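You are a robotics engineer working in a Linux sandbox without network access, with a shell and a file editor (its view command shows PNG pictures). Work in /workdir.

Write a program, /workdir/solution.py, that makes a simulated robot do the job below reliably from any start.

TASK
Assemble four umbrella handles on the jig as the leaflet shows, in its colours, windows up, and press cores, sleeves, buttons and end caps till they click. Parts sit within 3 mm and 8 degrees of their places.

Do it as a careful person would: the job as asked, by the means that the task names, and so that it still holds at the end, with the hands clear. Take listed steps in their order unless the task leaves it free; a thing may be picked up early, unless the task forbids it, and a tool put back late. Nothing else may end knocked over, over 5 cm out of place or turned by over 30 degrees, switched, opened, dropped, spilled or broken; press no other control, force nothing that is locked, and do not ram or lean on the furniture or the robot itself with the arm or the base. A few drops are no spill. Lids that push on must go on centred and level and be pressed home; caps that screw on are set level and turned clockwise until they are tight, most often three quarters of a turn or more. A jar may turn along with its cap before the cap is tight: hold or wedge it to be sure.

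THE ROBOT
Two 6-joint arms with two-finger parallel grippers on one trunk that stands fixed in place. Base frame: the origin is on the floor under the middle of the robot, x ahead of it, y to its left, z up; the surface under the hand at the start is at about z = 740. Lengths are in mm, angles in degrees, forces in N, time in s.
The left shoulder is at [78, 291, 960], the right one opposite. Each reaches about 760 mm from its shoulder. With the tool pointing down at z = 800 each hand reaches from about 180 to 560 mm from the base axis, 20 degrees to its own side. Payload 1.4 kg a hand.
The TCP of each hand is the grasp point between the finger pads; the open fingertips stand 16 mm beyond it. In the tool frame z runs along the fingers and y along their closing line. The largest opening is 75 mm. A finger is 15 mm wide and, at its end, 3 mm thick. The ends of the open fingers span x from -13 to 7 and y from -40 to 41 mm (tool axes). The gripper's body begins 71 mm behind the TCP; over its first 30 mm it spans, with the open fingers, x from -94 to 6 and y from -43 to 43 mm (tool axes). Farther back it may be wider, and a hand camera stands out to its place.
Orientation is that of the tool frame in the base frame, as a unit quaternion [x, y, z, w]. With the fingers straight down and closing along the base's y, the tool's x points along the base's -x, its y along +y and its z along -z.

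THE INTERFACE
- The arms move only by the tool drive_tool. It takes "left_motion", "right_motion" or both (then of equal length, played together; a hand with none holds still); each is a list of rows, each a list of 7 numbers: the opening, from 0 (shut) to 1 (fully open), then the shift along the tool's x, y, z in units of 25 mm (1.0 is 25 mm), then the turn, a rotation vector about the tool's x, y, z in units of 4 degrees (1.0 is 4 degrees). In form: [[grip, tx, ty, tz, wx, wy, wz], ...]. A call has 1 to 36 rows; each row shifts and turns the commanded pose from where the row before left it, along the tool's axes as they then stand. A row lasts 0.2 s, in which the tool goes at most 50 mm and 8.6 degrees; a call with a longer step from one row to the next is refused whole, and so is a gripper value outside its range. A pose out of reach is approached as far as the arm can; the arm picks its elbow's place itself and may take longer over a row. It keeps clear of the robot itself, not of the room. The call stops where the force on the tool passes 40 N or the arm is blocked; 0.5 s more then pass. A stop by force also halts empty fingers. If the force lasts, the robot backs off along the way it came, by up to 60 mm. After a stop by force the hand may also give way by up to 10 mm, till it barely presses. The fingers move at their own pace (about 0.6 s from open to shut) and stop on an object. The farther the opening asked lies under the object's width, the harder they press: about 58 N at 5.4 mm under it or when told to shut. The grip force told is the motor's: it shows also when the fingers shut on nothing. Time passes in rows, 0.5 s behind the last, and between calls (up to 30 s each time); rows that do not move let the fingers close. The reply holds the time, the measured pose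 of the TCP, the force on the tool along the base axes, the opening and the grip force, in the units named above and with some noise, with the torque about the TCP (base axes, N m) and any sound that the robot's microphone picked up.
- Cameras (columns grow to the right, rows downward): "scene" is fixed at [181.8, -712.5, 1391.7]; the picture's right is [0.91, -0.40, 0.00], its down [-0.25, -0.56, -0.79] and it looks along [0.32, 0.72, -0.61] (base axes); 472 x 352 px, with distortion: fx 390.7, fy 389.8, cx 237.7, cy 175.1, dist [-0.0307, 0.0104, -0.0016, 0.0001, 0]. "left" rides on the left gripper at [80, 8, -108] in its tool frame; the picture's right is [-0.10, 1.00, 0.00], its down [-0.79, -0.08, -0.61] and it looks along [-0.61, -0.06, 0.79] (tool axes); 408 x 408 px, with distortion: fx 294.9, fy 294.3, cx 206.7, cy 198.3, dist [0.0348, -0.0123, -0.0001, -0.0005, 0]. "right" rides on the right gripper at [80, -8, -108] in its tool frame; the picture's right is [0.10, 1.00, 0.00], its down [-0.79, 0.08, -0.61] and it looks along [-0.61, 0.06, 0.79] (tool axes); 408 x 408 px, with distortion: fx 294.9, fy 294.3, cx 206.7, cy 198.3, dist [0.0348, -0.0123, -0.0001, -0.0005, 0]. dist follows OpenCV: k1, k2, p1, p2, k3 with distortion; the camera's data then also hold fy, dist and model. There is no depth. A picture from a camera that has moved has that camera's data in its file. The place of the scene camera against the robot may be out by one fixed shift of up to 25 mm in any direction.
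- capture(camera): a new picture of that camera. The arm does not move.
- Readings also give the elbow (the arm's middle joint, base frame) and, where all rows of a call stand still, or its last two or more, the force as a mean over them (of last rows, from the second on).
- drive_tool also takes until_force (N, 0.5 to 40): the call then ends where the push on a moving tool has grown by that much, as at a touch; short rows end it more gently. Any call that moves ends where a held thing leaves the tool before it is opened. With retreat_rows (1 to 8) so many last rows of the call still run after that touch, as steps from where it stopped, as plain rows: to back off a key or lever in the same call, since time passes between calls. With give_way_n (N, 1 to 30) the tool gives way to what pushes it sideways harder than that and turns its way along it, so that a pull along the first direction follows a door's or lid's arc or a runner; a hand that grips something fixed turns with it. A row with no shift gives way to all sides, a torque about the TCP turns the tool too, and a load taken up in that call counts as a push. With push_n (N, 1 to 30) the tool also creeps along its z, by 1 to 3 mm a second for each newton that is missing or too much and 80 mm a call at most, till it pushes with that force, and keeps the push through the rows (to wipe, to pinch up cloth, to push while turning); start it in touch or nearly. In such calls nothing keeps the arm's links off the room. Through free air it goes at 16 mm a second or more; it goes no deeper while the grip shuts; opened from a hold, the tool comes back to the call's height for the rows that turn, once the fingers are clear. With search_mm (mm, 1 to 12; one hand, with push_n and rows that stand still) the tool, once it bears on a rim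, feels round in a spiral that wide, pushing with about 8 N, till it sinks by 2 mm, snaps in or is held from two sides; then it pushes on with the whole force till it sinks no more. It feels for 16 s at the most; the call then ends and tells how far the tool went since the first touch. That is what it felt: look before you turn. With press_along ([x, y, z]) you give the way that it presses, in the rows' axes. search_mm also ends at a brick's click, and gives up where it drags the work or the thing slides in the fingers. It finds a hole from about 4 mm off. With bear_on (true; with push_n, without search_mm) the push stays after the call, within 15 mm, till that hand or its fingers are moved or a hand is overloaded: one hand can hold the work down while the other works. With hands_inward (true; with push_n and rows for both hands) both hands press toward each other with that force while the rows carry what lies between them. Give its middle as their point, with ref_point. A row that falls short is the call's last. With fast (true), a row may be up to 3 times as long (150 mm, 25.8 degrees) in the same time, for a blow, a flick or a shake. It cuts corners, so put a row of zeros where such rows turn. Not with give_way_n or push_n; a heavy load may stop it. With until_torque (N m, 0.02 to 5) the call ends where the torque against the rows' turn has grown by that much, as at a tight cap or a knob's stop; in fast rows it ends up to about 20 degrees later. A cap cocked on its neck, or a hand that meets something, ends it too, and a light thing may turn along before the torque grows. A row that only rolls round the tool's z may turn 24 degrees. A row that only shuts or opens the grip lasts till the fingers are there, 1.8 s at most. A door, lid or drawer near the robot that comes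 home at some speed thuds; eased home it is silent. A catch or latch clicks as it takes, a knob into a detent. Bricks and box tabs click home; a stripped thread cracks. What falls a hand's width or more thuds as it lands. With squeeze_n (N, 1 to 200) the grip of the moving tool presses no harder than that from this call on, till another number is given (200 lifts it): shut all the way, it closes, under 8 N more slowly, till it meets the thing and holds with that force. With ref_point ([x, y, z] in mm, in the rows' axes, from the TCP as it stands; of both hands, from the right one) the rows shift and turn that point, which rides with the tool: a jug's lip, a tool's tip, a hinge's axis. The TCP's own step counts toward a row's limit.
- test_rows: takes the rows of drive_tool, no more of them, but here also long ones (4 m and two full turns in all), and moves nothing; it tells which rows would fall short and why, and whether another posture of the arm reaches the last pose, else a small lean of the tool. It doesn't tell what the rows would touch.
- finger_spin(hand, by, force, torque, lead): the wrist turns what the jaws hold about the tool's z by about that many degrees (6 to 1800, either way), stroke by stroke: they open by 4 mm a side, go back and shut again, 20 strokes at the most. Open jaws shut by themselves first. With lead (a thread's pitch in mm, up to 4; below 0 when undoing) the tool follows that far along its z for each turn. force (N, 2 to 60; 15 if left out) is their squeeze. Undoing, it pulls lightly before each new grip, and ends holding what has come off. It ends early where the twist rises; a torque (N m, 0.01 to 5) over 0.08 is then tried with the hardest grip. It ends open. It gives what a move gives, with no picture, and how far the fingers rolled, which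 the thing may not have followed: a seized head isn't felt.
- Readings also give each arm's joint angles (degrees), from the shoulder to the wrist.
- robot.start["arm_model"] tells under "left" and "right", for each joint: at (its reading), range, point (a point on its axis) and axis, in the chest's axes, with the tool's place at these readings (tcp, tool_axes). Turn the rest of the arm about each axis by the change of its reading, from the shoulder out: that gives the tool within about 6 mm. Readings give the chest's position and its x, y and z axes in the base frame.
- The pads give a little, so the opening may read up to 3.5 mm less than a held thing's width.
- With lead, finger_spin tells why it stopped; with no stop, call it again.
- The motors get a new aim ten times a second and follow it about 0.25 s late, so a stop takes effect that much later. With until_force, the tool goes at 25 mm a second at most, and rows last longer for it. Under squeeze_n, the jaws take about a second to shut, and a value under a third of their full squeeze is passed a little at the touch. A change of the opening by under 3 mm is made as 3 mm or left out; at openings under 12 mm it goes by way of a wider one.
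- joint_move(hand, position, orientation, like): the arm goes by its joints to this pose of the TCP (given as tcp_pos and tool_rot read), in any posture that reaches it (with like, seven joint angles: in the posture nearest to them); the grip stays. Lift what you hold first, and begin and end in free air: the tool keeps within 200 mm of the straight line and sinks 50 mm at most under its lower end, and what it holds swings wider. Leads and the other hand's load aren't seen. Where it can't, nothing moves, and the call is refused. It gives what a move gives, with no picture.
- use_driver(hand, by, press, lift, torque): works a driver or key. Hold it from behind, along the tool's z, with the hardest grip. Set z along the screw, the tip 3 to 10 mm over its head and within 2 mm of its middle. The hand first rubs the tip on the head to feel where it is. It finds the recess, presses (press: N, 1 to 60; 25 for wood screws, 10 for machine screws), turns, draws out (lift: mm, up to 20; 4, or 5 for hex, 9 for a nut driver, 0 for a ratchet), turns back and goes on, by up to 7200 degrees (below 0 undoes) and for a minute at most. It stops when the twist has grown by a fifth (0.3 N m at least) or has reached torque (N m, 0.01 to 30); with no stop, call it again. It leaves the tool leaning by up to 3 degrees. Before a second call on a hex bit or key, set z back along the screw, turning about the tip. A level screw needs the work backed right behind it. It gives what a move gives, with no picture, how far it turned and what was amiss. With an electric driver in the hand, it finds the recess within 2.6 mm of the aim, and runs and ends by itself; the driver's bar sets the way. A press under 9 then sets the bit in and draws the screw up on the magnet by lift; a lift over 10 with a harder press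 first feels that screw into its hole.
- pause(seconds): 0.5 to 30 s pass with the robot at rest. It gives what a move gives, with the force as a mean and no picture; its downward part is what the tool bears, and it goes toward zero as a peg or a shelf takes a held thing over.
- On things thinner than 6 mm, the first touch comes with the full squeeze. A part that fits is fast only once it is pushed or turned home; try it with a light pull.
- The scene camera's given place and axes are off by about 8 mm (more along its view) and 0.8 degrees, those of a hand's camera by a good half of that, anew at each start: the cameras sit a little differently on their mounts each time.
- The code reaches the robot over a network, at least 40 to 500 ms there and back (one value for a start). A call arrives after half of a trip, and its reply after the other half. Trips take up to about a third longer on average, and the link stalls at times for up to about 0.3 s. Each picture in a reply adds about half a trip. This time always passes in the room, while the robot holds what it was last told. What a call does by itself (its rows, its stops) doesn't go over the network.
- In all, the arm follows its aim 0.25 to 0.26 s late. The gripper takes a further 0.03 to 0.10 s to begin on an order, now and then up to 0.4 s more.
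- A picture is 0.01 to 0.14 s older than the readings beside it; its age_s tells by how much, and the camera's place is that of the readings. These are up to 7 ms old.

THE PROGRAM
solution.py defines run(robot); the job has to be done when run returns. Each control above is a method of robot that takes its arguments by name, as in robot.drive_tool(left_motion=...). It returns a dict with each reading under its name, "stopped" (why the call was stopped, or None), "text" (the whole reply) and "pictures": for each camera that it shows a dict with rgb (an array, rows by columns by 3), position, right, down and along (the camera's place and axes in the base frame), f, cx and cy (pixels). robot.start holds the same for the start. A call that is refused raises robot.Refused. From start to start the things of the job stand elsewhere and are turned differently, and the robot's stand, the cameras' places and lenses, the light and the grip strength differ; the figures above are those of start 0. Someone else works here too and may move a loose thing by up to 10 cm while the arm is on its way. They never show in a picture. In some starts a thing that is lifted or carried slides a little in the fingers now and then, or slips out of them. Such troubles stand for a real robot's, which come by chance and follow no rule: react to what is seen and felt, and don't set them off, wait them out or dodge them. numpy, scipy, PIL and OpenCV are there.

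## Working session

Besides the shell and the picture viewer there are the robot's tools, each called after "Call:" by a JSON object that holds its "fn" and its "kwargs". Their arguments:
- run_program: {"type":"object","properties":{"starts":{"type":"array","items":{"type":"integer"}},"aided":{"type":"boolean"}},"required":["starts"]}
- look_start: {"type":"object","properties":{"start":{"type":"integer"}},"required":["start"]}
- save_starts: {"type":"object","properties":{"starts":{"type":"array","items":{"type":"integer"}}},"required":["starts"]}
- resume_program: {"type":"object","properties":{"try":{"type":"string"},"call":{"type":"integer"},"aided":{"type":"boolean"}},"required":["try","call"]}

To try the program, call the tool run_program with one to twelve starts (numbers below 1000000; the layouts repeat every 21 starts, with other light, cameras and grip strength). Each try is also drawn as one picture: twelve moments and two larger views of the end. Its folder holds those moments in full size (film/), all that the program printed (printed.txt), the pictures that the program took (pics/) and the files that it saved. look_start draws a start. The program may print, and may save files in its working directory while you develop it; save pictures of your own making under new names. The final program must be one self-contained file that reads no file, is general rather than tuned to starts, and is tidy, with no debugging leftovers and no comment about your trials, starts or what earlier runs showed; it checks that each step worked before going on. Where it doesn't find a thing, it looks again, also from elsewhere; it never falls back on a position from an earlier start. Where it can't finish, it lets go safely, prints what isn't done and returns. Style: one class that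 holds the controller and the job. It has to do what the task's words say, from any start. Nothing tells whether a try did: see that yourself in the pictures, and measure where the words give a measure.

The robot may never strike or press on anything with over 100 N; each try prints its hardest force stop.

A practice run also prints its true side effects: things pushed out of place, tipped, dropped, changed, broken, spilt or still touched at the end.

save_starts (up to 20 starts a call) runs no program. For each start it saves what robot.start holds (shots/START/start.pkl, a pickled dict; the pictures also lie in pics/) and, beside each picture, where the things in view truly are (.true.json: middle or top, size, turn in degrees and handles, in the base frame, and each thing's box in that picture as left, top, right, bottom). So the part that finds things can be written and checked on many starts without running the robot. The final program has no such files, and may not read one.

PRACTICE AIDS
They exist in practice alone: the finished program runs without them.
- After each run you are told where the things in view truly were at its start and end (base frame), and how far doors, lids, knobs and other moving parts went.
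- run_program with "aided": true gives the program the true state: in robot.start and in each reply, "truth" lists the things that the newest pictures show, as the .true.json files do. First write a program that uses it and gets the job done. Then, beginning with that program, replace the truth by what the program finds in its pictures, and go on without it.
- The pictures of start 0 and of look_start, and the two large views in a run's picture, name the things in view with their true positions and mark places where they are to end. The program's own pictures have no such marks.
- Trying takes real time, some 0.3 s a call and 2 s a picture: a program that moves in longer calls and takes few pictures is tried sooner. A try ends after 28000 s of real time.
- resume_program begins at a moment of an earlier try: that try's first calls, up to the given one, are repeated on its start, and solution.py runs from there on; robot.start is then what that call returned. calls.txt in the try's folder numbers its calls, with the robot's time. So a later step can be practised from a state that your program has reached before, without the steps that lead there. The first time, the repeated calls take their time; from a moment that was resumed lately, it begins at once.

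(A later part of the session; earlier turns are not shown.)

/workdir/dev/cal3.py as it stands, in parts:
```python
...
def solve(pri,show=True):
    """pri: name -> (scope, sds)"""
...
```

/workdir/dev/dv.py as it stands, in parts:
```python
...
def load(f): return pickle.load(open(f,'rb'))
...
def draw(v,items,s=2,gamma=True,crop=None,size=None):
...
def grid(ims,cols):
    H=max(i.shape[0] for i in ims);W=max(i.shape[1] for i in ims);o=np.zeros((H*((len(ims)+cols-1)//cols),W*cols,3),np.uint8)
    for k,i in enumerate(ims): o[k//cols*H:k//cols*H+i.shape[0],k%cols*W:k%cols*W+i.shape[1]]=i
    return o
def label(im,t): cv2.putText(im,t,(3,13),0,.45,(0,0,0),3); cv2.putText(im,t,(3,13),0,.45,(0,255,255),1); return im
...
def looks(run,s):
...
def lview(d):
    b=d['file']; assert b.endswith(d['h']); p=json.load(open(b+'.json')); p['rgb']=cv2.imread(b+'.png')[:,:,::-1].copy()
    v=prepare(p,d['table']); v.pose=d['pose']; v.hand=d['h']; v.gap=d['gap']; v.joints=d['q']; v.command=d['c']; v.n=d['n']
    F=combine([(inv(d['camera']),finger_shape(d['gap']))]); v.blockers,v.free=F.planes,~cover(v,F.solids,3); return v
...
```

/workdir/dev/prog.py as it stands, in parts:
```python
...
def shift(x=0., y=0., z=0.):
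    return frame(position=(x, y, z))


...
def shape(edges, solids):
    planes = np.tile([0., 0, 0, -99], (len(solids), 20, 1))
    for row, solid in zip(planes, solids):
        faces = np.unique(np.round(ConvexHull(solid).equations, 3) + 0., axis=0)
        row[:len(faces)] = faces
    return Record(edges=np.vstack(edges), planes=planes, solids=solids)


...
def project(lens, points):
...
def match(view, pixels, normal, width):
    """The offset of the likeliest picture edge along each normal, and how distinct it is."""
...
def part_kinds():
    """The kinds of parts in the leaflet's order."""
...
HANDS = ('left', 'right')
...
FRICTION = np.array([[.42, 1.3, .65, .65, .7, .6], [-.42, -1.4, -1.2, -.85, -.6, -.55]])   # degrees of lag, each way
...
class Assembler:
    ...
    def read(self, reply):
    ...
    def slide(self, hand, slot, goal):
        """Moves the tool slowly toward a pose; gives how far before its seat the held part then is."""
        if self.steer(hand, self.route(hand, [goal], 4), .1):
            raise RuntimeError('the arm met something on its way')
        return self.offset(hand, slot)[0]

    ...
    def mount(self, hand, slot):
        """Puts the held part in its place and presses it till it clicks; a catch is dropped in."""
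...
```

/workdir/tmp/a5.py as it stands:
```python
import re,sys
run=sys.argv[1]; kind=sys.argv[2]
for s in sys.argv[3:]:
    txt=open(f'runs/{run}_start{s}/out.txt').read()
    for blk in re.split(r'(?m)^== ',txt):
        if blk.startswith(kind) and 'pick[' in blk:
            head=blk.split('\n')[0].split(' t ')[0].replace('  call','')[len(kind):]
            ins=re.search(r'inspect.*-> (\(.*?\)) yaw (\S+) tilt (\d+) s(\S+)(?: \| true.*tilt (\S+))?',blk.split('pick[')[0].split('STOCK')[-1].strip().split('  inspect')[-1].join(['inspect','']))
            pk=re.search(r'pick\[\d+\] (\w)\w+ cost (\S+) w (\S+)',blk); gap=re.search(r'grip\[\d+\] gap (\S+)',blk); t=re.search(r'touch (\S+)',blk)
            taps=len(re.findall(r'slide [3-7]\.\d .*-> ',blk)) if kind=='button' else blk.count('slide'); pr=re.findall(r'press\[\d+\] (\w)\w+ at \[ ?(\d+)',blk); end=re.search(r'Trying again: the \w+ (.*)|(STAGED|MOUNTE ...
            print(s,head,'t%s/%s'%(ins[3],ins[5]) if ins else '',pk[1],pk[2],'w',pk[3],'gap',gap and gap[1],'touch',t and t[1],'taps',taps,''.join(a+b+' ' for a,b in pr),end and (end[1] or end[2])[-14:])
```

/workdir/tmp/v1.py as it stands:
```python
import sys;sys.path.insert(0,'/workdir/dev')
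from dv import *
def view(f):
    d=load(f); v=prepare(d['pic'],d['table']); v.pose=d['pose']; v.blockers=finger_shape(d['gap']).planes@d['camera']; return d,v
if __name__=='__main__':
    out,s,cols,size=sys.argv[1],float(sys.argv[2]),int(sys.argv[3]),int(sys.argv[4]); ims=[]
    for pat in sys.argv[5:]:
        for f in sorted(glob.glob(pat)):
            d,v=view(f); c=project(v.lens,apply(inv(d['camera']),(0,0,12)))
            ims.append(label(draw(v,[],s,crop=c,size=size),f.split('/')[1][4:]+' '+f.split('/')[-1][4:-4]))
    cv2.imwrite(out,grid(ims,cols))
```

```bash
cd /workdir && cat > tmp/a8.py <<'E'
from v1 import *
import re
for s in (0,2,3,5,14):
    txt=open(f'runs/022_start{s}/out.txt').read(); L=[d for d in looks('022',s) if d['tag']=='jig' and d['held']=='button']
    for m in re.finditer(r'nudge \S+ \S+ (\S+) \((\S+) (\S+)\) r\[(.*?)\]\n(?:(?:.*REPLY.*|  entered.*|   slide.*)\n)*  press\[(\d+)\] (\w)\w+ at \[ ?(\d+).*\[(.*)\]',txt):
        n=int(m[5]); D=[d for d in L if n-36<d['n']<n]
        if not D: continue
        d=D[-1]; p=(inv(d['jig'])@d['pose']@inv(d['camera'])@d['grip'])[:3,3]; J=np.array([round((d['jig'][0,3]-20)/50)*50+24,round((d['jig'][1,3]-20)/50)*50+20,782])
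        T=[t for t in d['truth'] if t['name'].endswith('button') and norm(t['centre']-J-p)<10]; e=np.array([float(m[i]) for i in (2,3,1)])
        if s==0 and 1700<n<2600: continue
        print(s,n,d['h'][0],m[6],m[7],'est',e,'true',(e+T[0]['centre']-J-p).round(1) if T else '',T[0]['tilt'] if T else '','moved',np.array(m[8].split(),float).round(1))
E
python tmp/a8.py | sed 's/  */ /g'
```

```text
0 1331 l F 32 est [-0.1 -1.3 -0.8] true [-1.3 -0.7 0.3] 177 moved [-1. -0.7 -0.4]
0 1362 l F 32 est [ 0.9 0.1 -0.6] true [0.2 0.4 0.2] 178 moved [-0.2 0.6 -1.1]
0 1392 l F 32 est [-0.3 -0.9 -0.8] true [-1.9 -0.9 0.2] 180 moved [-0.6 -0.5 -1. ]
0 1457 l F 32 est [-0.7 -0.4 -0.5] true [-1.5 0.1 0.2] 176 moved [ 0.8 1.5 -1.3]
0 1489 l F 32 est [ 0.6 -0.5 0.1] true [-0.9 -0.4 1.9] 179 moved [ 0.3 2.5 -1.5]
0 1519 l F 32 est [ 1.4 0.6 -0.1] true [-0.3 0.9 1.9] 179 moved [-0.3 0.2 -1.4]
0 1588 l F 32 est [0.9 0.1 0.6] true [-1.7 0.9 3.3] 170 moved [ 0.3 0.4 -1.5]
0 1645 l F 32 est [1.2 0.1 0.9] true [-2.2 0.7 3.7] 171 moved [ 0.9 1.4 -0.5]
0 1678 l F 32 est [ 1. -0.4 0.7] true [-1.8 0.2 3.1] 171 moved [2.1 1.2 0.2]
0 2813 l F 32 est [ 1.7 -0.6 -0.9] true moved [-0.5 -1.4 -1.1]
0 2846 l F 32 est [ 2.7 -0.2 -0.9] true moved [-1. -1.4 -1. ]
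0 2878 l F 32 est [ 1.5 0. -0.9] true moved [-0.4 -2.4 -1.2]
0 3095 l F 32 est [ 0.4 -0.9 -0.3] true moved [ 0.7 -1.1 -2.5]
0 3128 l F 32 est [ 1.9 -0.5 -1.6] true moved [-0.2 -0.9 -1. ]
0 3161 l F 32 est [ 2. -0.4 -1.7] true moved [-0.2 -1. -1. ]
0 3227 l F 32 est [ 0. -0.5 -1.3] true moved [ 0.5 -1.6 -1.3]
0 3260 l F 32 est [ 0.6 0.2 -1.5] true moved [-0.3 -2.4 -1. ]
0 3293 l F 32 est [ 2.4 -0.2 -1.5] true moved [-0.9 -1.6 -1.1]
0 3473 l F 32 est [-0. -0.8 0.7] true moved [ 1. -1.4 -1.1]
0 3502 l F 35 est [ 1.8 -1. 0.7] true moved [-1. -0.8 -0.8]
0 3535 l F 32 est [ 1.7 -0.1 0.9] true moved [-0.8 -2. -0.7]
0 3599 l F 32 est [ 0.4 -0.6 0.3] true moved [ 1.7 -1.5 1.2]
0 3636 l F 32 est [1.6 1.4 0.1] true moved [-0.4 -1.4 -0.2]
0 3664 l T 34 est [-0.6 -1.2 -0.7] true moved [ 0.2 -0. -1. ]
2 858 l F 34 est [-0.6 0.5 0.8] true [-1. 0.2 1.1] 1 moved [-0.8 -1.5 -0.2]
2 887 l F 35 est [-0.5 -1. 0.7] true [-0.7 -1.5 0.6] 1 moved [-0.5 -0.6 0.1]
2 919 l F 34 est [-0.3 -0.5 0.8] true [-0.1 -0.3 1. ] 0 moved [-0.3 1.2 -0.3]
2 977 l T 26 est [ 1.4 -0. 0.3] true [1.1 0.6 0.9] 2 moved [-1.4 -0.2 -1. ]
2 1039 l T 16 est [-1. -0.5 0.2] true [-1.7 -0.3 0.4] 3 moved [-1. -0.1 -1.4]
2 1092 l T 30 est [-2.3 -0.4 -0.1] true [-3.2 -0. 0.7] 1 moved [-0.6 -0.3 -0.1]
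2 1154 r F 32 est [1.7 1.1 0.7] true [-0.7 1.4 2. ] 1 moved [-0.1 2. -1.2]
2 1407 l T 24 est [ 1.6 -1.6 0.2] true [-0.1 -0.9 1.6] 4 moved [ 2.1 1.8 -0.4]
3 841 l T 18 est [ 1.1 0.3 -0.1] true [-0.4 -0. 1.6] 1 moved [-0.2 -0.7 -2.7]
3 889 l T 22 est [0.8 1. 0.8] true [-1.3 1. 2.6] 3 moved [-0.1 -1. -3. ]
5 821 l T 20 est [ 0. -1.1 -0.2] true [-1.1 -1.3 1.3] 4 moved [-0.5 -0.4 -2.2]
5 1005 l F 32 est [-1. 0.3 0.9] true [-1.1 0.3 0.3] 176 moved [ 1.8 0.6 -2. ]
5 1154 l F 32 est [-1. -0.9 -0.5] true [-2.1 -0.7 0.9] 178 moved [ 0.3 -0.2 -1.3]
5 1187 l F 32 est [ 0.3 -0.1 -0.5] true [-0.7 0.1 0.9] 180 moved [-0.4 -1. -0.9]
5 1220 l F 32 est [-0. -0.5 -0.9] true [-0.6 -0.6 0.6] 179 moved [-0.5 -1.1 -0.9]
5 1305 l F 32 est [ 1. -1.6 -0.8] true [-0.9 -1.7 1. ] 177 moved [-0.1 -0.5 -1.6]
5 1337 l F 32 est [ 1.3 -1.6 -1. ] true [-1. -1.3 0.4] 179 moved [ 0.5 -1.4 -1.8]
5 1369 l F 32 est [ 2.7 -3. -1.2] true [-1.8 -3. 0.9] 179 moved [ 0.8 -0.2 -1.6]
5 1460 r F 32 est [ 0. -0.6 0.4] true moved [ 0.2 -0.9 -0.9]
5 1488 r F 34 est [ 0.7 -1.4 0.5] true moved [ 0.2 -0.7 -0.7]
5 1657 r F 32 est [ 0.2 -1.3 0.8] true moved [-0.2 -0. -0.5]
5 1696 r F 32 est [ 0.2 -0.9 0.7] true moved [ 0.2 -0.4 -0.1]
5 1729 r F 32 est [ 0.1 -1.6 0.9] true moved [ 0.3 0. -0.4]
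5 1976 r T 22 est [1. 0.3 0.1] true moved [-1.1 -1.1 -1.9]
5 2262 r F 32 est [-0.5 1.6 0.5] true moved [-0.2 0.6 -0.6]
5 2295 r F 32 est [ 1.5 -0.4 0.6] true moved [-0.3 0.6 -0.5]
5 2334 r F 32 est [-0.4 0.3 0.8] true moved [-0.6 1.4 -0.8]
5 2513 r T 22 est [2. 1.6 0.8] true moved [3.5 5.2 0.3]
14 1737 r T 16 est [4.2 2. 0.1] true [-1.3 2.1 2.7] 2 moved [-0.6 -0.8 -2.7]
14 1797 r F 32 est [ 1.2 3.2 -0. ] true [-2.3 3.1 3. ] 2 moved [ 1. -0.3 -1.2]
14 2070 l T 24 est [-0.5 -0.3 -0.4] true [-2.6 -1.3 0.9] 3 moved [-0.3 -0.2 -2.4]
14 2119 r T 20 est [ 0.7 1.9 -0.3] true [-1.8 1.5 1.7] 4 moved [ 0.7 -0.5 -2.6]
```

```bash
cd /workdir && sed -n '/== sleeve 0  call 650/,/== sleeve 0  call 802/p' runs/022_start14/out.txt | grep -v "hardest" | sed -e 's/  */ /g; s/slide //; s/| true black grip sleeve/T/' | cut -c1-125 | head -48; sed -n '/== cap 2  call 2330/,/== cap 2  call 2464/p' runs/022_start14/out.txt | grep -v "hardest" | sed -e 's/  */ /g; s/slide //' | cut -c1-125 | head -32
```

```text
== sleeve 0 call 650 t 1007 cpu 52 MB 296
 inspect[655] black sleeve (354 321 770) yaw -6 tilt 2 s0.77 -> (355 325 767) yaw -11 tilt 1 s0.70 T (362 336 770) yaw 176.0 
 pick[655] left cost 0.0 w 39.3 open 53.3 [ -8.9 0. 6.1 0. -12. 0. ] tool [ -1. -13. -11.]
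 locate[657] sleeve Q 0.51 [4.22 4.11 1.02 0.8 2.63 4.23] T (362 336 770) yaw 176.0 tilt 90
 locate[659] sleeve Q 0.62 [-0.01 -2.19 -0.75 -0.7 -0.27 1.54] T (362 336 770) yaw 176.0 tilt 90
 locate[661] sleeve Q 0.63 [-0.58 0.51 -0.03 -0.27 -0.28 0.37] T (362 335 770) yaw -167.0 tilt 90
 settle 5.33 in 6
Trying again: the fingers do not get round the sleeve
 in pick < fit_part < persist call 667
== sleeve 0 call 669 t 1037 cpu 53 MB 296
 inspect[673] black sleeve (359 327 768) yaw -5 tilt 1 s0.70 -> (354 327 768) yaw -4 tilt 2 s0.86 T (363 335 771) yaw 123.0 t
 pick[673] left cost 2.2 w 39.3 open 53.3 [-6. 0. 7.6 0. 12. 0. ] tool [-1. 13. -4.]
 locate[675] sleeve Q 0.55 [ 4.65 0.68 -0.47 2.18 -0.45 0.37] T (363 335 771) yaw 123.0 tilt 90
 locate[677] sleeve Q 0.60 [-0.08 -0.79 0.31 0.1 0.08 -0.22] T (363 335 771) yaw 123.0 tilt 90
 locate[679] sleeve Q 0.51 [-0.23 0.03 0.54 -0.1 0.31 -0.01] T (363 335 771) yaw 112.0 tilt 90
 settle 7.41 in 6
Trying again: the fingers do not get round the sleeve
 in pick < fit_part < persist call 685
== sleeve 0 call 687 t 1063 cpu 54 MB 296
 inspect[691] black sleeve (358 327 768) yaw -4 tilt 2 s0.86 -> (353 324 768) yaw -5 tilt 1 s0.80 T (363 335 771) yaw 124.0 t
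 pick[691] left cost 2.4 w 39.3 open 53.3 [-11. 0.6 3.5 -9.7 -35.9 3.1] tool [-12. -36. -2.]
 locate[693] sleeve Q 0.48 [ 3.8 2.84 -0.31 1.04 -0.5 1.61] T (363 335 771) yaw 124.0 tilt 90
 locate[695] sleeve Q 0.60 [ 2.39 -1.15 0.88 0.72 0.59 -0.47] T (363 335 771) yaw 102.0 tilt 90
 locate[697] sleeve Q 0.32 [ 0.18 0.92 -0.99 0.14 0.66 0.54] T (376 337 771) yaw -90.0 tilt 90
 settle 3.93 in 6
 grip[706] gap 38.7 Q 0.39 [-1.2 0.25 1.17 6.86 -0.57 1.37] 
 mount[706]
 grip[708] gap 38.7 Q 0.35 [-1.14 0.23 1.1 5.02 -0.55 1.27] 
 jig[708] True Q 0.58 [-2.93 -1.56 -4.81 0.57 0.48 -0.12]
 grip[711] gap 38.2 Q 0.32 [ 3.77 1.23 5.02 2.27 -4.08 -0.11] SLID
 jig[711] True Q 0.54 [-1.56 1.51 -3.36 0.29 0.49 0.17]
 grip[713] gap 38.2 Q 0.32 [ 1.02 0.01 -0.08 -2.93 -1.72 0.31] 
 jig[713] True Q 0.54 [-0.92 0.52 -1.46 0.26 0.19 0.04]
 settle 45.21 in 3
 grip[717] gap 38.2 Q 0.33 [ 0.21 0.19 0.16 -5.46 -1.53 0.01] 
 jig[717] True Q 0.53 [ 0.49 1.6 -0.4 0.15 0.05 0.21]
 settle 12.95 in 3
 39.4 (-0.7 -4.4) r[ 0.2 1.9 -0.2] -> 38.1 (-2.0 -17.4) r[ 0.5 4.3 -0.4]
 nudge (2.2, 1.3) 38.3 (-2.1 -17.5) r[ 0.6 4.4 -0.5]
 settle 22.93 in 3
 40.1 (1.2 -9.6) r[0.6 0.9 0.2] -> 39.2 (1.9 -18.0) r[1.1 3.6 0.1]
 nudge (2.2, 1.3) 39.1 (1.8 -18.2) r[1.2 3.6 0. ]
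 settle 21.33 in 3
 38.8 (0.3 -8.9) r[0.1 0.8 0. ] -> 39.8 (1.4 -18.8) r[0.5 3.8 0. ]
 nudge (2.2, 1.3) 39.1 (1.3 -18.8) r[0.5 3.7 0. ]
 grip[736] gap 38.2 Q 0.31 [-0.93 0.37 1.08 -6.16 -1.78 -0.19] 
 jig[736] True Q 0.55 [-1.66 0.05 -1.72 0.26 0.2 -0.11]
 settle 20.46 in 3
== cap 2 call 2330 t 3581 cpu 143 MB 296
 inspect[2334] white cap (357 169 761) yaw -30 tilt 1 s0.80 -> (356 172 759) yaw -30 tilt 1 s0.78 | no truth near
 pick[2334] left cost 0.0 w 40.0 open 54.0 [ -7.1 0. 4.3 0. -30. 0. ] tool [ -8. -29. -29.]
 locate[2336] cap Q 0.64 [ 3.49 0.15 2.12 0.01 -0.12 0.52] | no truth near
 locate[2338] cap Q 0.70 [-0.53 0.54 0.06 -0. 0.49 -0.22] | no truth near
 locate[2340] cap Q 0.79 [-0.44 0.05 -0.44 0. 0.14 -0.39] | no truth near
 settle 5.11 in 6
Trying again: the fingers do not get round the cap
 in pick < fit_part < persist call 2346
== cap 2 call 2348 t 3608 cpu 145 MB 296
 inspect[2352] white cap (526 376 768) yaw 13 tilt 0 s0.96 -> (525 364 774) yaw 12 tilt 2 s0.79 | no truth near
 pick[2352] left cost 0.0 w 40.0 open 54.0 [ -7.1 0. 4.3 0. -30. 0. ] tool [ 3. -28. 12.]
 locate[2354] cap Q 0.66 [ 6.66 7.51 -2.44 0. -0.79 0.12] | no truth near
 locate[2356] cap Q 0.57 [ 0.57 0.1 -0.16 -0.03 0.35 0.97] | no truth near
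 locate[2358] cap Q 0.74 [-0.05 0.63 -0.23 -0.01 -0.07 -0.23] | no truth near
 settle 1.71 in 6
 grip[2367] gap 39.0 Q 0.82 [-0.81 -0.07 0.09 -0. -0.17 -0.07] 
 mount[2367]
 grip[2369] gap 39.0 Q 0.78 [-0.97 -0.08 0.13 0.02 -0.27 0.02] 
 jig[2369] True Q 0.61 [-1.2 -0.23 -0.15 0.03 0.14 -0.02]
 grip[2372] gap 39.0 Q 0.78 [-0.85 -0.1 0.06 -0. -0.12 0. ] 
 jig[2372] True Q 0.61 [-0.41 1.02 -0.65 0.15 0.09 0.07]
 grip[2374] gap 39.0 Q 0.79 [-0.96 -0.05 0.12 0.01 -0.17 0.03] 
 jig[2374] True Q 0.60 [-0.08 -0.14 0.14 0. -0.03 0. ]
 settle 3.45 in 3
 grip[2378] gap 39.0 Q 0.81 [-1.13 -0.12 0.23 0. -0.37 -0.13] 
 jig[2378] True Q 0.61 [-0.21 -0.85 0.39 0.02 -0.06 -0.1 ]
 settle 2.97 in 3
 8.5 (1.4 0.4) r[ 0.7 -0.5 0.3] -> 6.1 (1.0 1.6) r[ 1.1 0.7 -0. ]
 nudge (2.2, 1.3) 6.0 (1.6 1.8) r[ 1.2 0.7 -0.1]
 settle 2.79 in 3
 9.8 (0.9 -0.0) r[ 1.8 -0.9 0.2] -> 5.7 (0.9 0.9) r[ 2. -0.3 -0.1]
```

```bash
cd /workdir && cat > tmp/a9.py <<'E'
from v1 import *
import re
run=sys.argv[1]
for s in sys.argv[2:]:
    txt=open(f'runs/{run}_start{s}/out.txt').read(); R={}; h=None
    for l in txt.split('\n'):
        m=re.match(r'  pick\[\d+\] (\w+)',l)
        if m: h=m[1]; ph='pick'
        if l.startswith('  mount['): ph='mount'
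        m=re.match(r'   settle (\S+) in (\d+)',l)
        if m: R.setdefault((h,ph),[]).append((float(m[1]),int(m[2])))
    for k in sorted(R): a=np.array(R[k]); print(s,*k,len(a),'miss',np.percentile(a[:,0],[25,50,90]).round(1),'steps %.1f'%a[:,1].mean(),end=' | ' if k[1]=='mount' else '\n')
    A=load(sorted(glob.glob(f'runs/{run}_start{s}/state_*'))[-1]); print('    lag l',(A['arms']['left'].step_lag-STEP_LAG).round(1).tolist(),'r',(A['arms']['right'].step_lag-STEP_LAG).round(1).tolist())
E
python tmp/a9.py 022 0 2 3 5 13 14 | sed 's/  */ /g; s/0\././g; s/, / /g'
```

```text
0 left mount 172 miss [.9 1.4 3.7] steps 2.5 | 0 left pick 34 miss [.7 .9 2.8] steps 3.9
0 right mount 10 miss [1.5 1.9 5.2] steps 2.9 | 0 right pick 7 miss [.6 .9 1.4] steps 2.6
 lag l [[.0 .2 .4 -.3 .3 -.1] [-.2 -.3 .1 -.3 .2 -.0]] r [[-.4 -.4 -.4 .3 .1 -.1] [-.3 -.0 -.4 -.0 -.2 -.2]]
2 left mount 79 miss [.8 1.2 4.6] steps 2.5 | 2 left pick 22 miss [.7 .9 1.3] steps 3.6
2 right mount 20 miss [1. 2.5 4.5] steps 2.7 | 2 right pick 7 miss [.6 .9 1.5] steps 2.9
 lag l [[.0 .1 .2 .3 -.0 -.2] [-.2 -.1 -.3 .0 .0 -.3]] r [[.3 .0 -.2 -.0 .4 -.0] [.2 -.4 .0 -.3 .1 .2]]
3 left mount 14 miss [.9 1.4 3.6] steps 2.6 | 3 left pick 15 miss [.6 .7 .9] steps 2.0
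3 right mount 17 miss [.8 1. 3.8] steps 2.1 | 3 right pick 9 miss [.6 .9 2.3] steps 2.3
 lag l [[.1 .0 -.0 .1 -.1 .3] [-.0 .3 -.4 -.2 .1 .1]] r [[.2 .1 -.3 .1 .1 -.0] [.2 .2 -.3 .3 -.2 .2]]
5 left mount 68 miss [.9 1.7 5.6] steps 2.5 | 5 left pick 19 miss [.8 .9 2.3] steps 3.6
5 right mount 118 miss [1.6 2.9 7.5] steps 2.7 | 5 right pick 26 miss [.7 1. 4.2] steps 3.7
 lag l [[-.2 -.3 .2 -.3 .3 -.4] [-.2 -.1 .4 -.3 .0 -.2]] r [[.3 -.4 .3 -.4 .1 .2] [.2 -.4 .4 -.2 -.1 .2]]
13 left mount 17 miss [.6 .8 2.5] steps 2.1 | 13 left pick 14 miss [.7 .8 1.4] steps 3.3
13 right mount 7 miss [1. 1.4 6. ] steps 2.6 | 13 right pick 5 miss [.5 .6 .9] steps 3.2
 lag l [[.2 .3 -.3 .2 .2 .1] [.1 .2 -.3 .4 -.0 -.0]] r [[-.1 -.1 -.0 -.1 .3 -.0] [.1 .3 -.0 -.1 -.0 .1]]
14 left mount 188 miss [1.3 2.4 9.6] steps 2.8 | 14 left pick 31 miss [1.5 3. 6. ] steps 5.3
14 right mount 154 miss [ 2.3 6.9 12. ] steps 2.8 | 14 right pick 18 miss [.8 1. 2.7] steps 4.4
 lag l [[-.3 .4 .4 -.4 .4 .3] [-.3 .3 -.2 -.4 .1 .3]] r [[-.3 -.4 .4 -.4 .1 -.3] [-.3 -.4 .4 -.4 -.2 -.1]]
```

```bash
cd /workdir && cat > tmp/a10.py <<'E'
from v1 import *
print('nominal',FRICTION.tolist())
for s in (0,2,3,5,13,14):
    L=[d for d in looks('022',s) if d['tag']=='loc']
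    for h in HANDS:
        a=np.array([d['c']-d['q'] for d in L if d['h']==h]); print(s,h[0],len(a),np.percentile(a,90,axis=0).round(1),np.percentile(a,10,axis=0).round(1))
E
python tmp/a10.py | sed 's/  */ /g'; grep -n "step_lag\|KICK" -r dev/*.py tmp/*.py | grep -v prog.py | cut -c1-100 | head; ls runs/021_start2/*.pkl | grep -v cap_
```

```text
nominal [[0.42, 1.3, 0.65, 0.65, 0.7, 0.6], [-0.42, -1.4, -1.2, -0.85, -0.6, -0.55]]
0 l 96 [ 0.5 1.6 1.4 -0.3 0.9 0.6] [-0.4 0.7 -1. -1.6 -0.6 -0.7]
0 r 15 [ 0. 2. 0.7 -0.1 0.7 0.6] [-0.7 0.7 -1. -1.4 -0.9 -0.7]
2 l 63 [ 0.4 1.5 1.2 -0.2 0.7 0.5] [-0.4 0.5 -0. -1.1 -0.6 -0.9]
2 r 15 [ 0.7 0.9 0.8 -0.2 1. 0.8] [-0.3 -0.1 0.1 -1.1 -0.7 -0.5]
3 l 34 [ 0.8 1.4 1. -0.4 0.7 1.1] [-0.4 0.7 -0.3 -1.3 -0.6 -0.6]
3 r 24 [0.6 2. 0.9 0.1 0.9 0.6] [-0.4 0.6 -1.4 -1.1 -0.8 -0.7]
5 l 54 [ 0.4 1.7 0.8 -0.2 0.8 0.5] [-0.5 0.8 -1.4 -1.3 -0.9 -0.8]
5 r 70 [ 0.6 1.2 1.4 -0.3 0.8 0.7] [-0.5 -0.1 -0. -1.4 -0.9 -0.7]
13 l 30 [ 0.5 1.5 0.5 -0.1 0.8 0.7] [-0.4 0.8 -1.2 -0.8 -0.8 -0.7]
13 r 12 [ 0.4 1.4 0.6 -0.4 0.8 0.6] [-0.5 0.6 0. -0.7 -0.6 -0.5]
14 l 87 [0.5 1.8 1.9 0.7 0.9 1. ] [-0.7 -0.5 -0.7 -2.9 -1. -0.8]
14 r 51 [ 0.2 1.4 1.3 -0.3 0.9 0.5] [-0.9 0.3 -0. -1.4 -1. -1.2]
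tmp/a9.py:13:    A=load(sorted(glob.glob(f'runs/{run}_start{s}/state_*'))[-1]); print('    lag l',(A
runs/021_start2/log.pkl
runs/021_start2/start.pkl
runs/021_start2/state_button2.pkl
runs/021_start2/state_cap2.pkl
runs/021_start2/state_catch2.pkl
runs/021_start2/state_core2.pkl
runs/021_start2/state_end.pkl
runs/021_start2/state_setup.pkl
runs/021_start2/state_sleeve2.pkl
```

```bash
cd /workdir && cat > tmp/a11.py <<'E'
from v1 import *
def grav(q):
    a=np.radians(np.cumsum(q[:,1:4],axis=1)); w=np.radians(q[:,4]-90)
    g4=.9*(np.sin(a[:,2])*(.074+.09*np.cos(w))+.02*np.cos(a[:,2]))*9.81
    g3=g4+(1.5*(.245*np.sin(a[:,1])-.06*np.cos(a[:,1])))*9.81; g2=g3+2.6*.264*np.sin(a[:,0])*9.81
    return np.c_[0*g2,g2,g3,g4,.9*.09*9.81*np.sin(w)*np.cos(a[:,2]),0*g2]
D=[]
for f in sorted(glob.glob('runs/02[01]_start*/log.pkl')):
    L=load(f)
    for h in HANDS:
        c=np.array([l[h][0] for l in L]); q=np.array([l[h][1] for l in L]); dq=np.diff(q,axis=0); dc=np.diff(c,axis=0); lag=(c-q)[1:]; G=grav(q[1:])
        ok=(np.abs(dc).max(1)>0)&(np.abs(lag).max(1)<2.6)&(np.abs((c-q)[:-1]).max(1)<2.6)
        if ok.sum()>100: D.append(dict(name=f[5:-8]+h[0],q=q[1:][ok],dq=dq[ok],dc=dc[ok],lag=lag[ok],G=G[ok]))
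pickle.dump(D,open('tmp/lag.pkl','wb')); print(len(D),[len(d['q']) for d in D])
def robust(X,y,lam=1e-3):
    w=np.ones(len(y))
    for _ in range(6): b=np.linalg.solve(X.T@(X*w[:,None])+lam*np.eye(X.shape[1]),X.T@(w*y)); r=y-X@b; w=1/(1+(r/.2)**2)
    return b,r
def mad(r): return 1.48*np.median(np.abs(r))
for j in range(6):
    def feats(d):
        m=(np.abs(d['dq'][:,j])>.12)&(d['dq'][:,j]*d['dc'][:,j]>0); s=np.sign(d['dq'][m,j]); a=np.abs(d['dq'][m,j]); g=d['G'][m,j]; z=np.minimum(a,1)
        return np.c_[1+0*s,s,s*z,s*np.minimum(a,6)/6,g,s*np.abs(g)],d['lag'][m,j],a
    F=[feats(d) for d in D]; X=np.vstack([f[0] for f in F]); y=np.concatenate([f[1] for f in F]); a=np.concatenate([f[2] for f in F]); b,r=robust(X,y)
    B=[];R=[]
    for x,yy,_ in F: bb,rr=robust(x[:,[0,1]],yy-x@b); B.append(bb); R.append(rr)
    R2=np.concatenate([robust(x[:,[0,1,4,5]],yy-x@b,.3)[1] for x,yy,_ in F]); R=np.concatenate(R)
    print(j,'G',X[:,4].min().round(1),X[:,4].max().round(1),'coef',b,'global %.2f/%.2f per-start %.2f/%.2f +G %.2f/%.2f'%(mad(r[a<1]),mad(r[a>1]),mad(R[a<1]),mad(R[a>1]),mad(R2[a<1]),mad(R2[a>1])),'sd mid,half',np.std(B,0))
E
python tmp/a11.py
```

```text
3 [137, 117, 125]
0 G 0.0 0.0 coef [-0.11  0.44 -0.04 -0.23  0.    0.  ] global 0.16/0.18 per-start 0.12/0.20 +G 0.12/0.20 sd mid,half [0.05 0.04]
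1 G 3.9 10.0 coef [ 0.04  0.38  0.02 -0.02 -0.    0.12] global 0.30/0.28 per-start 0.29/0.26 +G 0.22/0.24 sd mid,half [0.03 0.05]
2 G 2.5 4.2 coef [-0.43  1.42 -0.54 -0.17 -0.01  0.03] global 0.31/0.51 per-start 0.36/0.40 +G 0.36/0.41 sd mid,half [0.16 0.05]
3 G -0.5 0.7 coef [ 0.11  0.44 -0.1   0.25 -0.47  0.97] global 0.45/0.43 per-start 0.44/0.39 +G 0.32/0.37 sd mid,half [0.18 0.14]
4 G -0.4 0.0 coef [-0.    0.43  0.01  0.24 -0.19  0.68] global 0.17/0.20 per-start 0.16/0.17 +G 0.16/0.17 sd mid,half [0.04 0.04]
5 G 0.0 0.0 coef [-0.05  0.46 -0.05  0.44  0.    0.  ] global 0.18/0.23 per-start 0.14/0.28 +G 0.14/0.28 sd mid,half [0.03 0.04]
```

```bash
cd /workdir && for r in $(ls runs | cut -d_ -f1 | sort -u); do d=$(ls -d runs/${r}_* | head -1); echo "$r n=$(ls -d runs/${r}_* | wc -l) calls=$(wc -l < $d/calls.txt) $(ls $d | grep -v 'cap_\|calls\|film\|pics\|printed' | head -5 | tr '\n' ' ')"; done; head -c 1500 tmp/s4b.py
```

```text
002 n=1 calls= 
003 n=1 calls=12 solution.py 
004 n=1 calls=2 solution.py 
005 n=1 calls=29 solution.py 
006 n=1 calls=176 solution.py 
007 n=1 calls=302 log.pkl solution.py 
008 n=3 calls=139 solution.py 
010 n=1 calls=99 log.pkl solution.py 
011 n=8 calls=102 log.pkl solution.py start.pkl 
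012 n=3 calls=18 solution.py 
013 n=2 calls=97 log.pkl out.txt solution.py state_end.pkl state_pre.pkl 
014 n=1 calls=106 out.txt solution.py 
015 n=3 calls=273 out.txt solution.py steps.pkl 
016 n=4 calls=234 log.pkl out.txt solution.py state_button3.pkl state_catch3.pkl 
017 n=1 calls=181 log.pkl out.txt solution.py state_in.pkl 
018 n=1 calls=177 out.txt solution.py 
019 n=2 calls=264 out.txt solution.py tests.pkl 
020 n=10 calls=192 log.pkl out.txt solution.py start.pkl state_catch2.pkl 
021 n=8 calls=194 log.pkl out.txt solution.py start.pkl state_catch2.pkl 
022 n=6 calls=3719 looks.pkl out.txt solution.py start.pkl state_0076.pkl 
from v1 import *
from sv import *
def tray_shape(hx=42.5,hy=122.5,a0=13.,a1=38.5,ay=115.,at=8.,b0=-28.,b1=-24.,b2=-15.5,b3=-11.5,by=116.,bt=10.,lo=-6.):
    edges=[rectangle(-hx,hx,-hy,hy,0,step=9),block_edges(a0,a1,-ay,ay,0,at,step=9)]
    edges+=[line((x,-by,bt),(x,by,bt),step=9) for x in (b0,b1,b2,b3)]+[line((x,-by,0),(x,by,0),step=9) for x in (b0,b3)]+[line((x,y,bt),(x+3.5,y,bt),step=1.5) for x in (b0,b2) for y in (-by,by)]
    edges+=[rectangle(-hx,hx,-hy,hy,lo,step=9,weight=.5)]
    return shape(edges,[block(-hx,hx,-hy,hy,lo,0),block(a0,a1,-ay,ay,0,at),block(b0,b3,-by,by,0,bt)])
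A,V,T=survey(4); items=[]
V=[v for v in V if v.hand=='right']+[view(f)[1] for f in sorted(glob.glob('runs/021_start4/*loc_button*'))[:3]]
for v in V:
    T0=inv(v.pose)@shift(454,-327,750)
    if T0[2,3]>330 or T0[2,3]<20: continue
    vs=sharpen(v); r=max((fit(vs,tray_shape(),T0,spread([4,4,3],[1,1,2]),reach=12,widths=(4,3,2,1.4),start=T0@twist([a,0,0,0,0,b])) for a in (-4,0,4) for b in (-2,0,2)),key=lambda r:r.support)
    if r.support>25: items.append(dict(v=vs,T=r.pose,T0=T0,cov=spread([5,5,2],[.5,.5,2])))
print(len(items)); par,_=shapefit(items,tray_shape,widths=(3,2.5,2,1.5,1.2,1,1,1),sd=3)
for d in items: print(untwist(d['v'].pose@d['T']),'%.2f'%d['Q'])
cv2.imwrite('tmp/a.png',grid([draw(d['v'],[(d['T'],tray_shape(**par))],s=1.8,gamma=False)[290:,80:] for d in (items[-3],items[-1])],2))bash: runs/002_start1/calls.txt: No such file or directory
```

```bash
cd /workdir && cat > tmp/a7.py <<'E'
from v1 import *
import re
run=sys.argv[1]; K=part_kinds()
for s in sys.argv[3:]:
    txt=open(f'runs/{run}_start{s}/out.txt').read(); marks=[int(x) for x in re.findall(r'(?m)^== .*call (\d+)',txt)]; LL=looks(run,s)
    for kind in sys.argv[2].split(','):
        rows={}
        for d in LL:
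            if d['tag']!='jig' or d['held']!=kind: continue
            p=(inv(d['jig'])@d['pose']@inv(d['camera'])@d['grip'])[:3,3]
            if (K[kind].seat-p)@K[kind].way>K[kind].entry+6: continue
            J=np.array([round((d['jig'][0,3]-20)/50)*50+24,round((d['jig'][1,3]-20)/50)*50+20,782])
            T=[t for t in d['truth'] if t['name'].endswith(kind) and norm(t['centre']-J-p)<16]
            if T: rows.setdefault((max(m for m in marks if m<d['n']),d['h'][0]),[]).append(T[0]['centre']-J-p)
        print(s,kind,' '.join('%d%s/%d(%.1f %.1f %.1f)'%(*k,len(r),*np.mean(r,0)) for k,r in list(rows.items())[:9]))
E
python tmp/a7.py 022 core,catch,sleeve,cap 0 2 3 5 13 14
```

```text
0 core 160l/2(0.0 0.7 -0.7) 209r/2(4.8 -0.5 -1.9) 267l/2(0.9 -0.1 -0.5) 367r/3(2.8 -0.4 -1.5)
0 catch 492l/3(0.1 -0.3 -0.1) 550l/2(0.2 0.3 -0.1) 607r/2(0.6 0.1 -0.2)
0 sleeve 1104l/2(0.1 -0.1 -1.2) 1159l/2(0.4 0.8 -1.1) 1207l/2(0.8 0.4 -2.2)
0 cap 
2 core 83l/2(2.4 0.4 -1.4) 176l/2(1.5 0.2 -1.1) 231r/2(2.1 -0.2 -1.6) 288l/3(1.3 -0.0 -0.7)
2 catch 377l/3(-0.5 -0.2 -0.1) 441l/2(-0.1 -0.1 -0.2) 481l/2(1.0 -0.2 -0.5) 540r/2(-0.2 -0.1 -0.4)
2 sleeve 576l/2(-0.5 0.1 -0.7) 622l/2(0.0 -0.3 -1.0) 673l/2(-0.1 -0.1 -0.5) 718l/2(-0.2 -0.1 -1.2)
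2 cap 1410l/5(0.3 -0.8 -0.4) 1605l/2(-0.1 -0.2 0.2)
3 core 152l/2(-1.1 0.2 0.1) 207r/2(0.6 0.6 -0.4) 247r/2(0.8 0.6 0.3) 284r/2(0.3 -0.2 0.5)
3 catch 387l/2(-1.1 -0.2 0.1) 429r/1(0.3 0.3 -0.2) 494r/1(-0.2 -0.1 -0.1) 560r/2(-0.0 0.1 -0.4)
3 sleeve 595l/2(-1.0 0.0 0.0) 641l/2(-0.5 -0.2 -0.0) 691l/2(-0.2 -0.5 -0.8) 740r/3(-0.7 -0.1 0.3)
3 cap 
5 core 80r/2(-0.4 1.6 -2.4) 151r/4(0.5 0.6 -0.4) 238r/2(0.3 0.3 -0.2) 282l/2(1.7 0.2 -1.0)
5 catch 379l/2(-0.4 -0.5 -0.5) 415r/2(0.1 0.0 0.1) 449r/2(-0.1 -0.2 -0.1) 482r/2(0.3 0.3 -1.0)
5 sleeve 523l/2(-0.2 -0.3 -1.2) 570l/2(0.1 0.1 -0.7) 624l/2(0.1 0.3 -1.0) 662l/2(0.3 -0.3 -1.2)
5 cap 
13 core 215l/3(1.2 0.5 -1.0) 322r/2(2.1 0.2 -1.5) 372r/2(1.3 -0.1 -0.6) 423r/2(1.2 -0.0 -1.0)
13 catch 468l/2(-0.1 -0.2 -0.7) 507l/2(-0.5 0.1 0.1) 573l/2(-0.2 -0.1 0.3) 689l/1(0.7 0.2 -0.9)
13 sleeve 
13 cap 
14 core 106l/2(2.1 0.1 -0.8) 159r/2(2.3 -0.2 -1.4) 207r/2(1.4 0.2 -1.3) 254r/2(1.4 0.1 -1.3)
14 catch 382l/3(-0.2 0.3 -0.2) 433r/5(1.7 0.2 -0.9) 519r/2(-0.6 0.1 0.0) 587r/4(0.1 -0.0 -0.3)
14 sleeve 981l/6(0.9 0.0 -0.4) 1152l/5(-0.2 -0.5 -0.2) 1260l/4(0.3 0.0 -0.6) 1391l/4(0.4 -0.3 -0.8) 1524l/1(-0.1 0.5 -0.3)
14 cap 
```

```bash
cd /workdir && cat > tmp/a12.py <<'E'
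from v1 import *
K=part_kinds(); ims=[]
for s,ns in [(14,(2374,2500,3220)),(2,(1530,))]:
    L=[d for d in looks('022',s) if d['tag']=='jig' and d['held']=='cap']
    for n in ns:
        d=min(L,key=lambda d:abs(d['n']-n)); v=lview(d); P=inv(d['camera'])@d['grip']; p=(inv(d['jig'])@d['pose']@P)[:3,3]; slot=np.argmin(abs(PEGS-p[1]))
        ims.append(label(draw(v,[(P,K['cap'].shape),(inv(v.pose)@d['jig']@shift(y=PEGS[slot])@shift(*K['sleeve'].seat),K['sleeve'].shape,(0,0,255),K['cap'].shape.planes@inv(P))],2.2,crop=project(v.lens,P[:3,3])+(0,-25),size=480),'%d %d %s %s'%(s,d['n'],d['h'],p.round(1))))
cv2.imwrite('tmp/o.png',grid(ims,2))
E
python tmp/a12.py; python tmp/a5.py 022 cap 0 2 5 14 | sed 's/None/-/g; s/touch -//'
```

```text
0  2 3667 t0/- l 0.0 w 40.0 gap 38.8  taps 6 T22  MOUNTED
2  0 1410 t0/90 l 0.0 w 40.0 gap 38.9  taps 10 T27  MOUNTED
2  1 1505 t3/- l 0.0 w 40.0 gap 38.7  taps 2 T16  MOUNTED
2  2 1553 t0/- l 0.0 w 40.0 gap 38.7  taps 3 T22  MOUNTED
2  3 1605 t1/90 l 0.0 w 40.0 gap 38.9  taps 2 T18  MOUNTED
5  0 2517 t1/- l 0.0 w 40.0 gap 38.8  taps 11 T20  MOUNTED
5  2 2596 t2/- l 0.0 w 40.0 gap 38.8  taps 1 T20  MOUNTED
5  3 2639 t1/- l 0.0 w 40.0 gap 38.8  taps 13 T20  MOUNTED
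14  1 2122 t2/- l 0.0 w 40.0 gap 38.7  taps 12  does not go in
14  1 2239 t0/- l 0.0 w 40.0 gap 39.0  taps 8 T26  MOUNTED
14  2 2330 t1/- l 0.0 w 40.0 gap -  taps 0   round the cap
14  2 2348 t2/- l 0.0 w 40.0 gap 39.0  taps 12  does not go in
14  2 2464 t1/- l 0.0 w 40.0 gap 39.0  taps 12  does not go in
14  2 2577 t1/- r 0.0 w 40.0 gap 39.0  taps 12  does not go in
14  2 2688 t1/- l 2.9 w 40.0 gap -  taps 0   round the cap
14  2 2707 t0/- l 0.0 w 40.0 gap 39.0  taps 12  does not go in
14  2 2822 t1/- l 0.0 w 40.0 gap -  taps 0   round the cap
14  2 2842 t5/- r 0.0 w 40.0 gap 39.0  taps 12  does not go in
14  2 2952 t1/- r 1.1 w 40.0 gap 39.0  taps 12  does not go in
14  2 3067 t2/- r 0.3 w 40.0 gap 39.0  taps 12  does not go in
14  3 3181 t0/- r 0.1 w 40.0 gap 38.7  taps 12  does not go in
14  3 3296 t1/- r 0.6 w 40.0 gap 39.0  taps 12  does not go in
14  3 3406 t1/- r 0.0 w 40.0 gap 39.0  taps 12  does not go in
14  3 3527 t2/- l 2.1 w 40.0 gap 39.0  taps 12  does not go in
14  3 3642 t1/- l 0.0 w 40.0 gap 39.0  taps 0  STAGED
14  3 3674 t1/- l 0.0 w 40.0 gap -  taps 0   round the cap
14  3 3692 t1/- l 2.2 w 40.0 gap 38.7  taps 0  STAGED
14  3 3720 t1/- l 0.0 w 40.0 gap 39.0  taps 12  does not go in
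```

View /workdir/tmp/o.png

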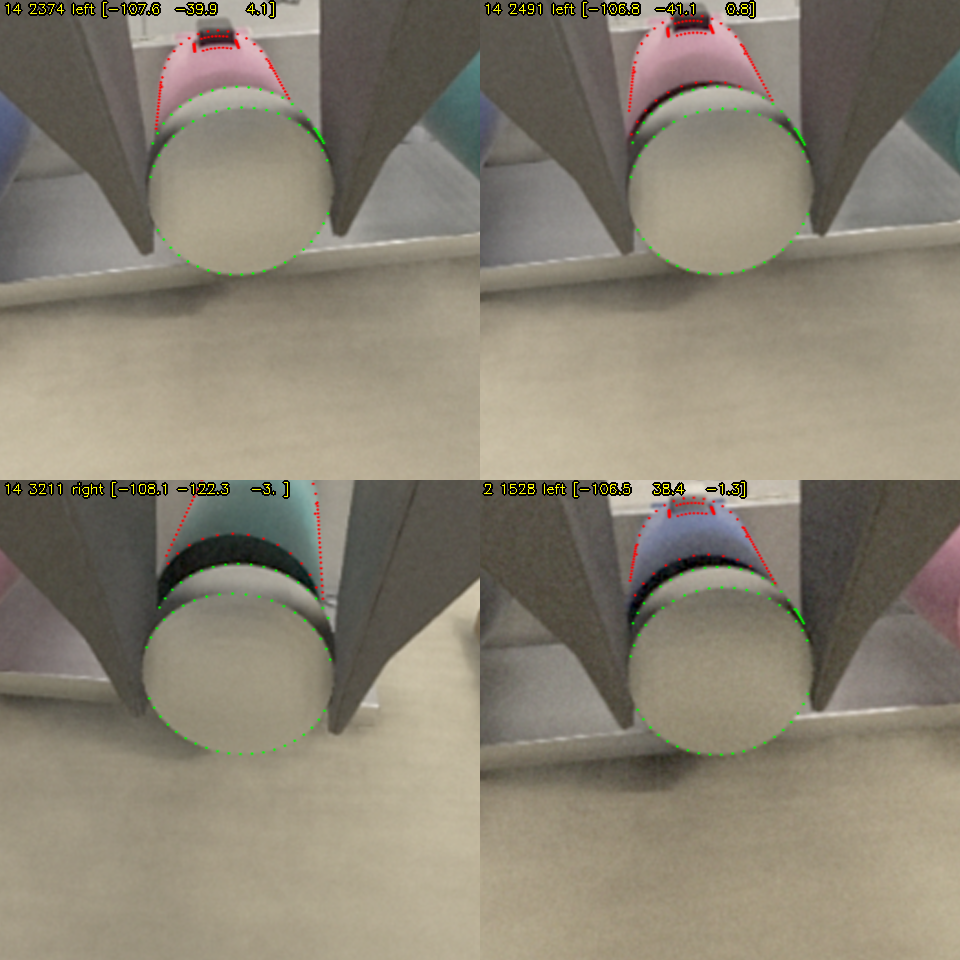

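```bash
cd /workdir && cat > tmp/a13.py <<'E'
import re,sys
run=sys.argv[1]; kind=sys.argv[2]; mx=int(sys.argv[3])
for s in sys.argv[4:]:
    txt=open(f'runs/{run}_start{s}/out.txt').read(); k=0
    for blk in re.split(r'(?m)^== ',txt):
        if blk.startswith(kind) and 'mount[' in blk and k<mx:
            k+=1; body=blk.split('mount[')[1].split('entered')[0]
            T=re.findall(r'slide .*-> (\S+) \((\S+) (\S+)\).*\n(?:.*REPLY.*\n)*(?:   nudge \S+ \S+ (\S+) \((\S+) (\S+)\))?',body)
            print(s,blk.split('  call')[0],re.search(r'pick\[\d+\] (\w)',blk)[1],' '.join('%s,%s:%s%s'%(t[1],t[2],t[0],'>'+t[3] if t[3] and float(t[3])<float(t[0])-.7 else '') for t in T),'IN' if 'entered' in blk else '')
E
python tmp/a13.py 022 cap 5 0 2 5 14 | sed 's/0\././g'
```

```text
0 cap 2 l 1.1,-.1:2.8 IN
2 cap 0 l .8,-2.0:6.3 .8,-1.4:5.5>3.4 1.3,-1.6:5.5 .2,-2.9:7.6 .8,-2.0:5.6 .7,-5.8:7.6 .5,-1.4:5.7>2.8 IN
2 cap 1 l -1.2,-3.4:6.5 .7,-1.9:5.0>2.1 IN
2 cap 2 l -.7,-2.6:6.1 -.6,-1.7:5.0>2.7 IN
2 cap 3 l -.8,-1.3:4.9>2.5 IN
5 cap 0 l -2.5,-3.4:7.5 -.3,-2.0:7.2>5.8 .1,-2.8:7.5 -.3,-1.7:6.7 -.2,-2.1:6.7>4.7 -.0,-1.6:6.3>2.8 IN
5 cap 2 l -.8,.1:4.2>2.0 IN
5 cap 3 l -4.0,1.6:4.7 -5.0,1.5:5.3 -3.6,.2:5.2 -3.7,.8:5.0 -2.0,.0:5.3 -5.1,3.1:5.2 -4.0,.4:5.5 -4.7,4.5:5.3 -4.1,2.3:5.1 -2.5,1.1:5.1 -2.2,1.5:5.3 -.5,.9:3.4 IN
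14 cap 1 l .0,2.4:6.6 .6,1.3:6.2 .2,1.4:5.7 -.7,1.4:6.4 .2,.8:5.5 .3,.5:5.1 -.8,1.1:6.2 .3,1.0:5.5 .2,1.6:6.5 -1.9,1.7:6.6 1.5,.1:4.8 -.7,1.2:6.7 
14 cap 1 l .8,1.4:5.4 .8,.9:4.3 .7,1.0:5.1 -.3,1.4:6.3 .2,.5:4.4 1.0,.5:4.3 -.0,-.2:4.6>3.1 IN
14 cap 2 l 1.0,1.6:6.1 .9,.9:5.7 1.4,1.9:6.7 .5,2.2:6.0 1.1,1.0:5.4 1.0,1.2:5.7 1.4,1.0:5.0 -.3,1.3:6.5 1.3,.3:4.9 .9,.9:4.7 1.9,1.0:5.9 .7,.7:4.7 
14 cap 2 l 1.1,1.1:5.2 1.1,.5:5.0 1.6,1.4:5.8 1.2,2.0:5.5 .5,1.4:5.6 1.7,1.1:5.7 .5,1.7:5.9 1.1,1.0:5.1 1.1,1.2:5.7 -.2,2.0:6.2 1.5,2.2:6.9 1.2,1.6:6.2 
14 cap 2 r 1.7,-4.5:8.1 .5,-7.5:7.9 2.5,-6.9:8.4 1.4,-6.6:7.5 1.0,-7.1:8.0 1.8,-4.9:8.1 .9,-6.5:7.8 .8,-8.3:8.1 1.4,-7.3:8.2 2.3,-7.5:7.4 2.4,-7.6:8.1 1.3,-8.0:7.9 
```

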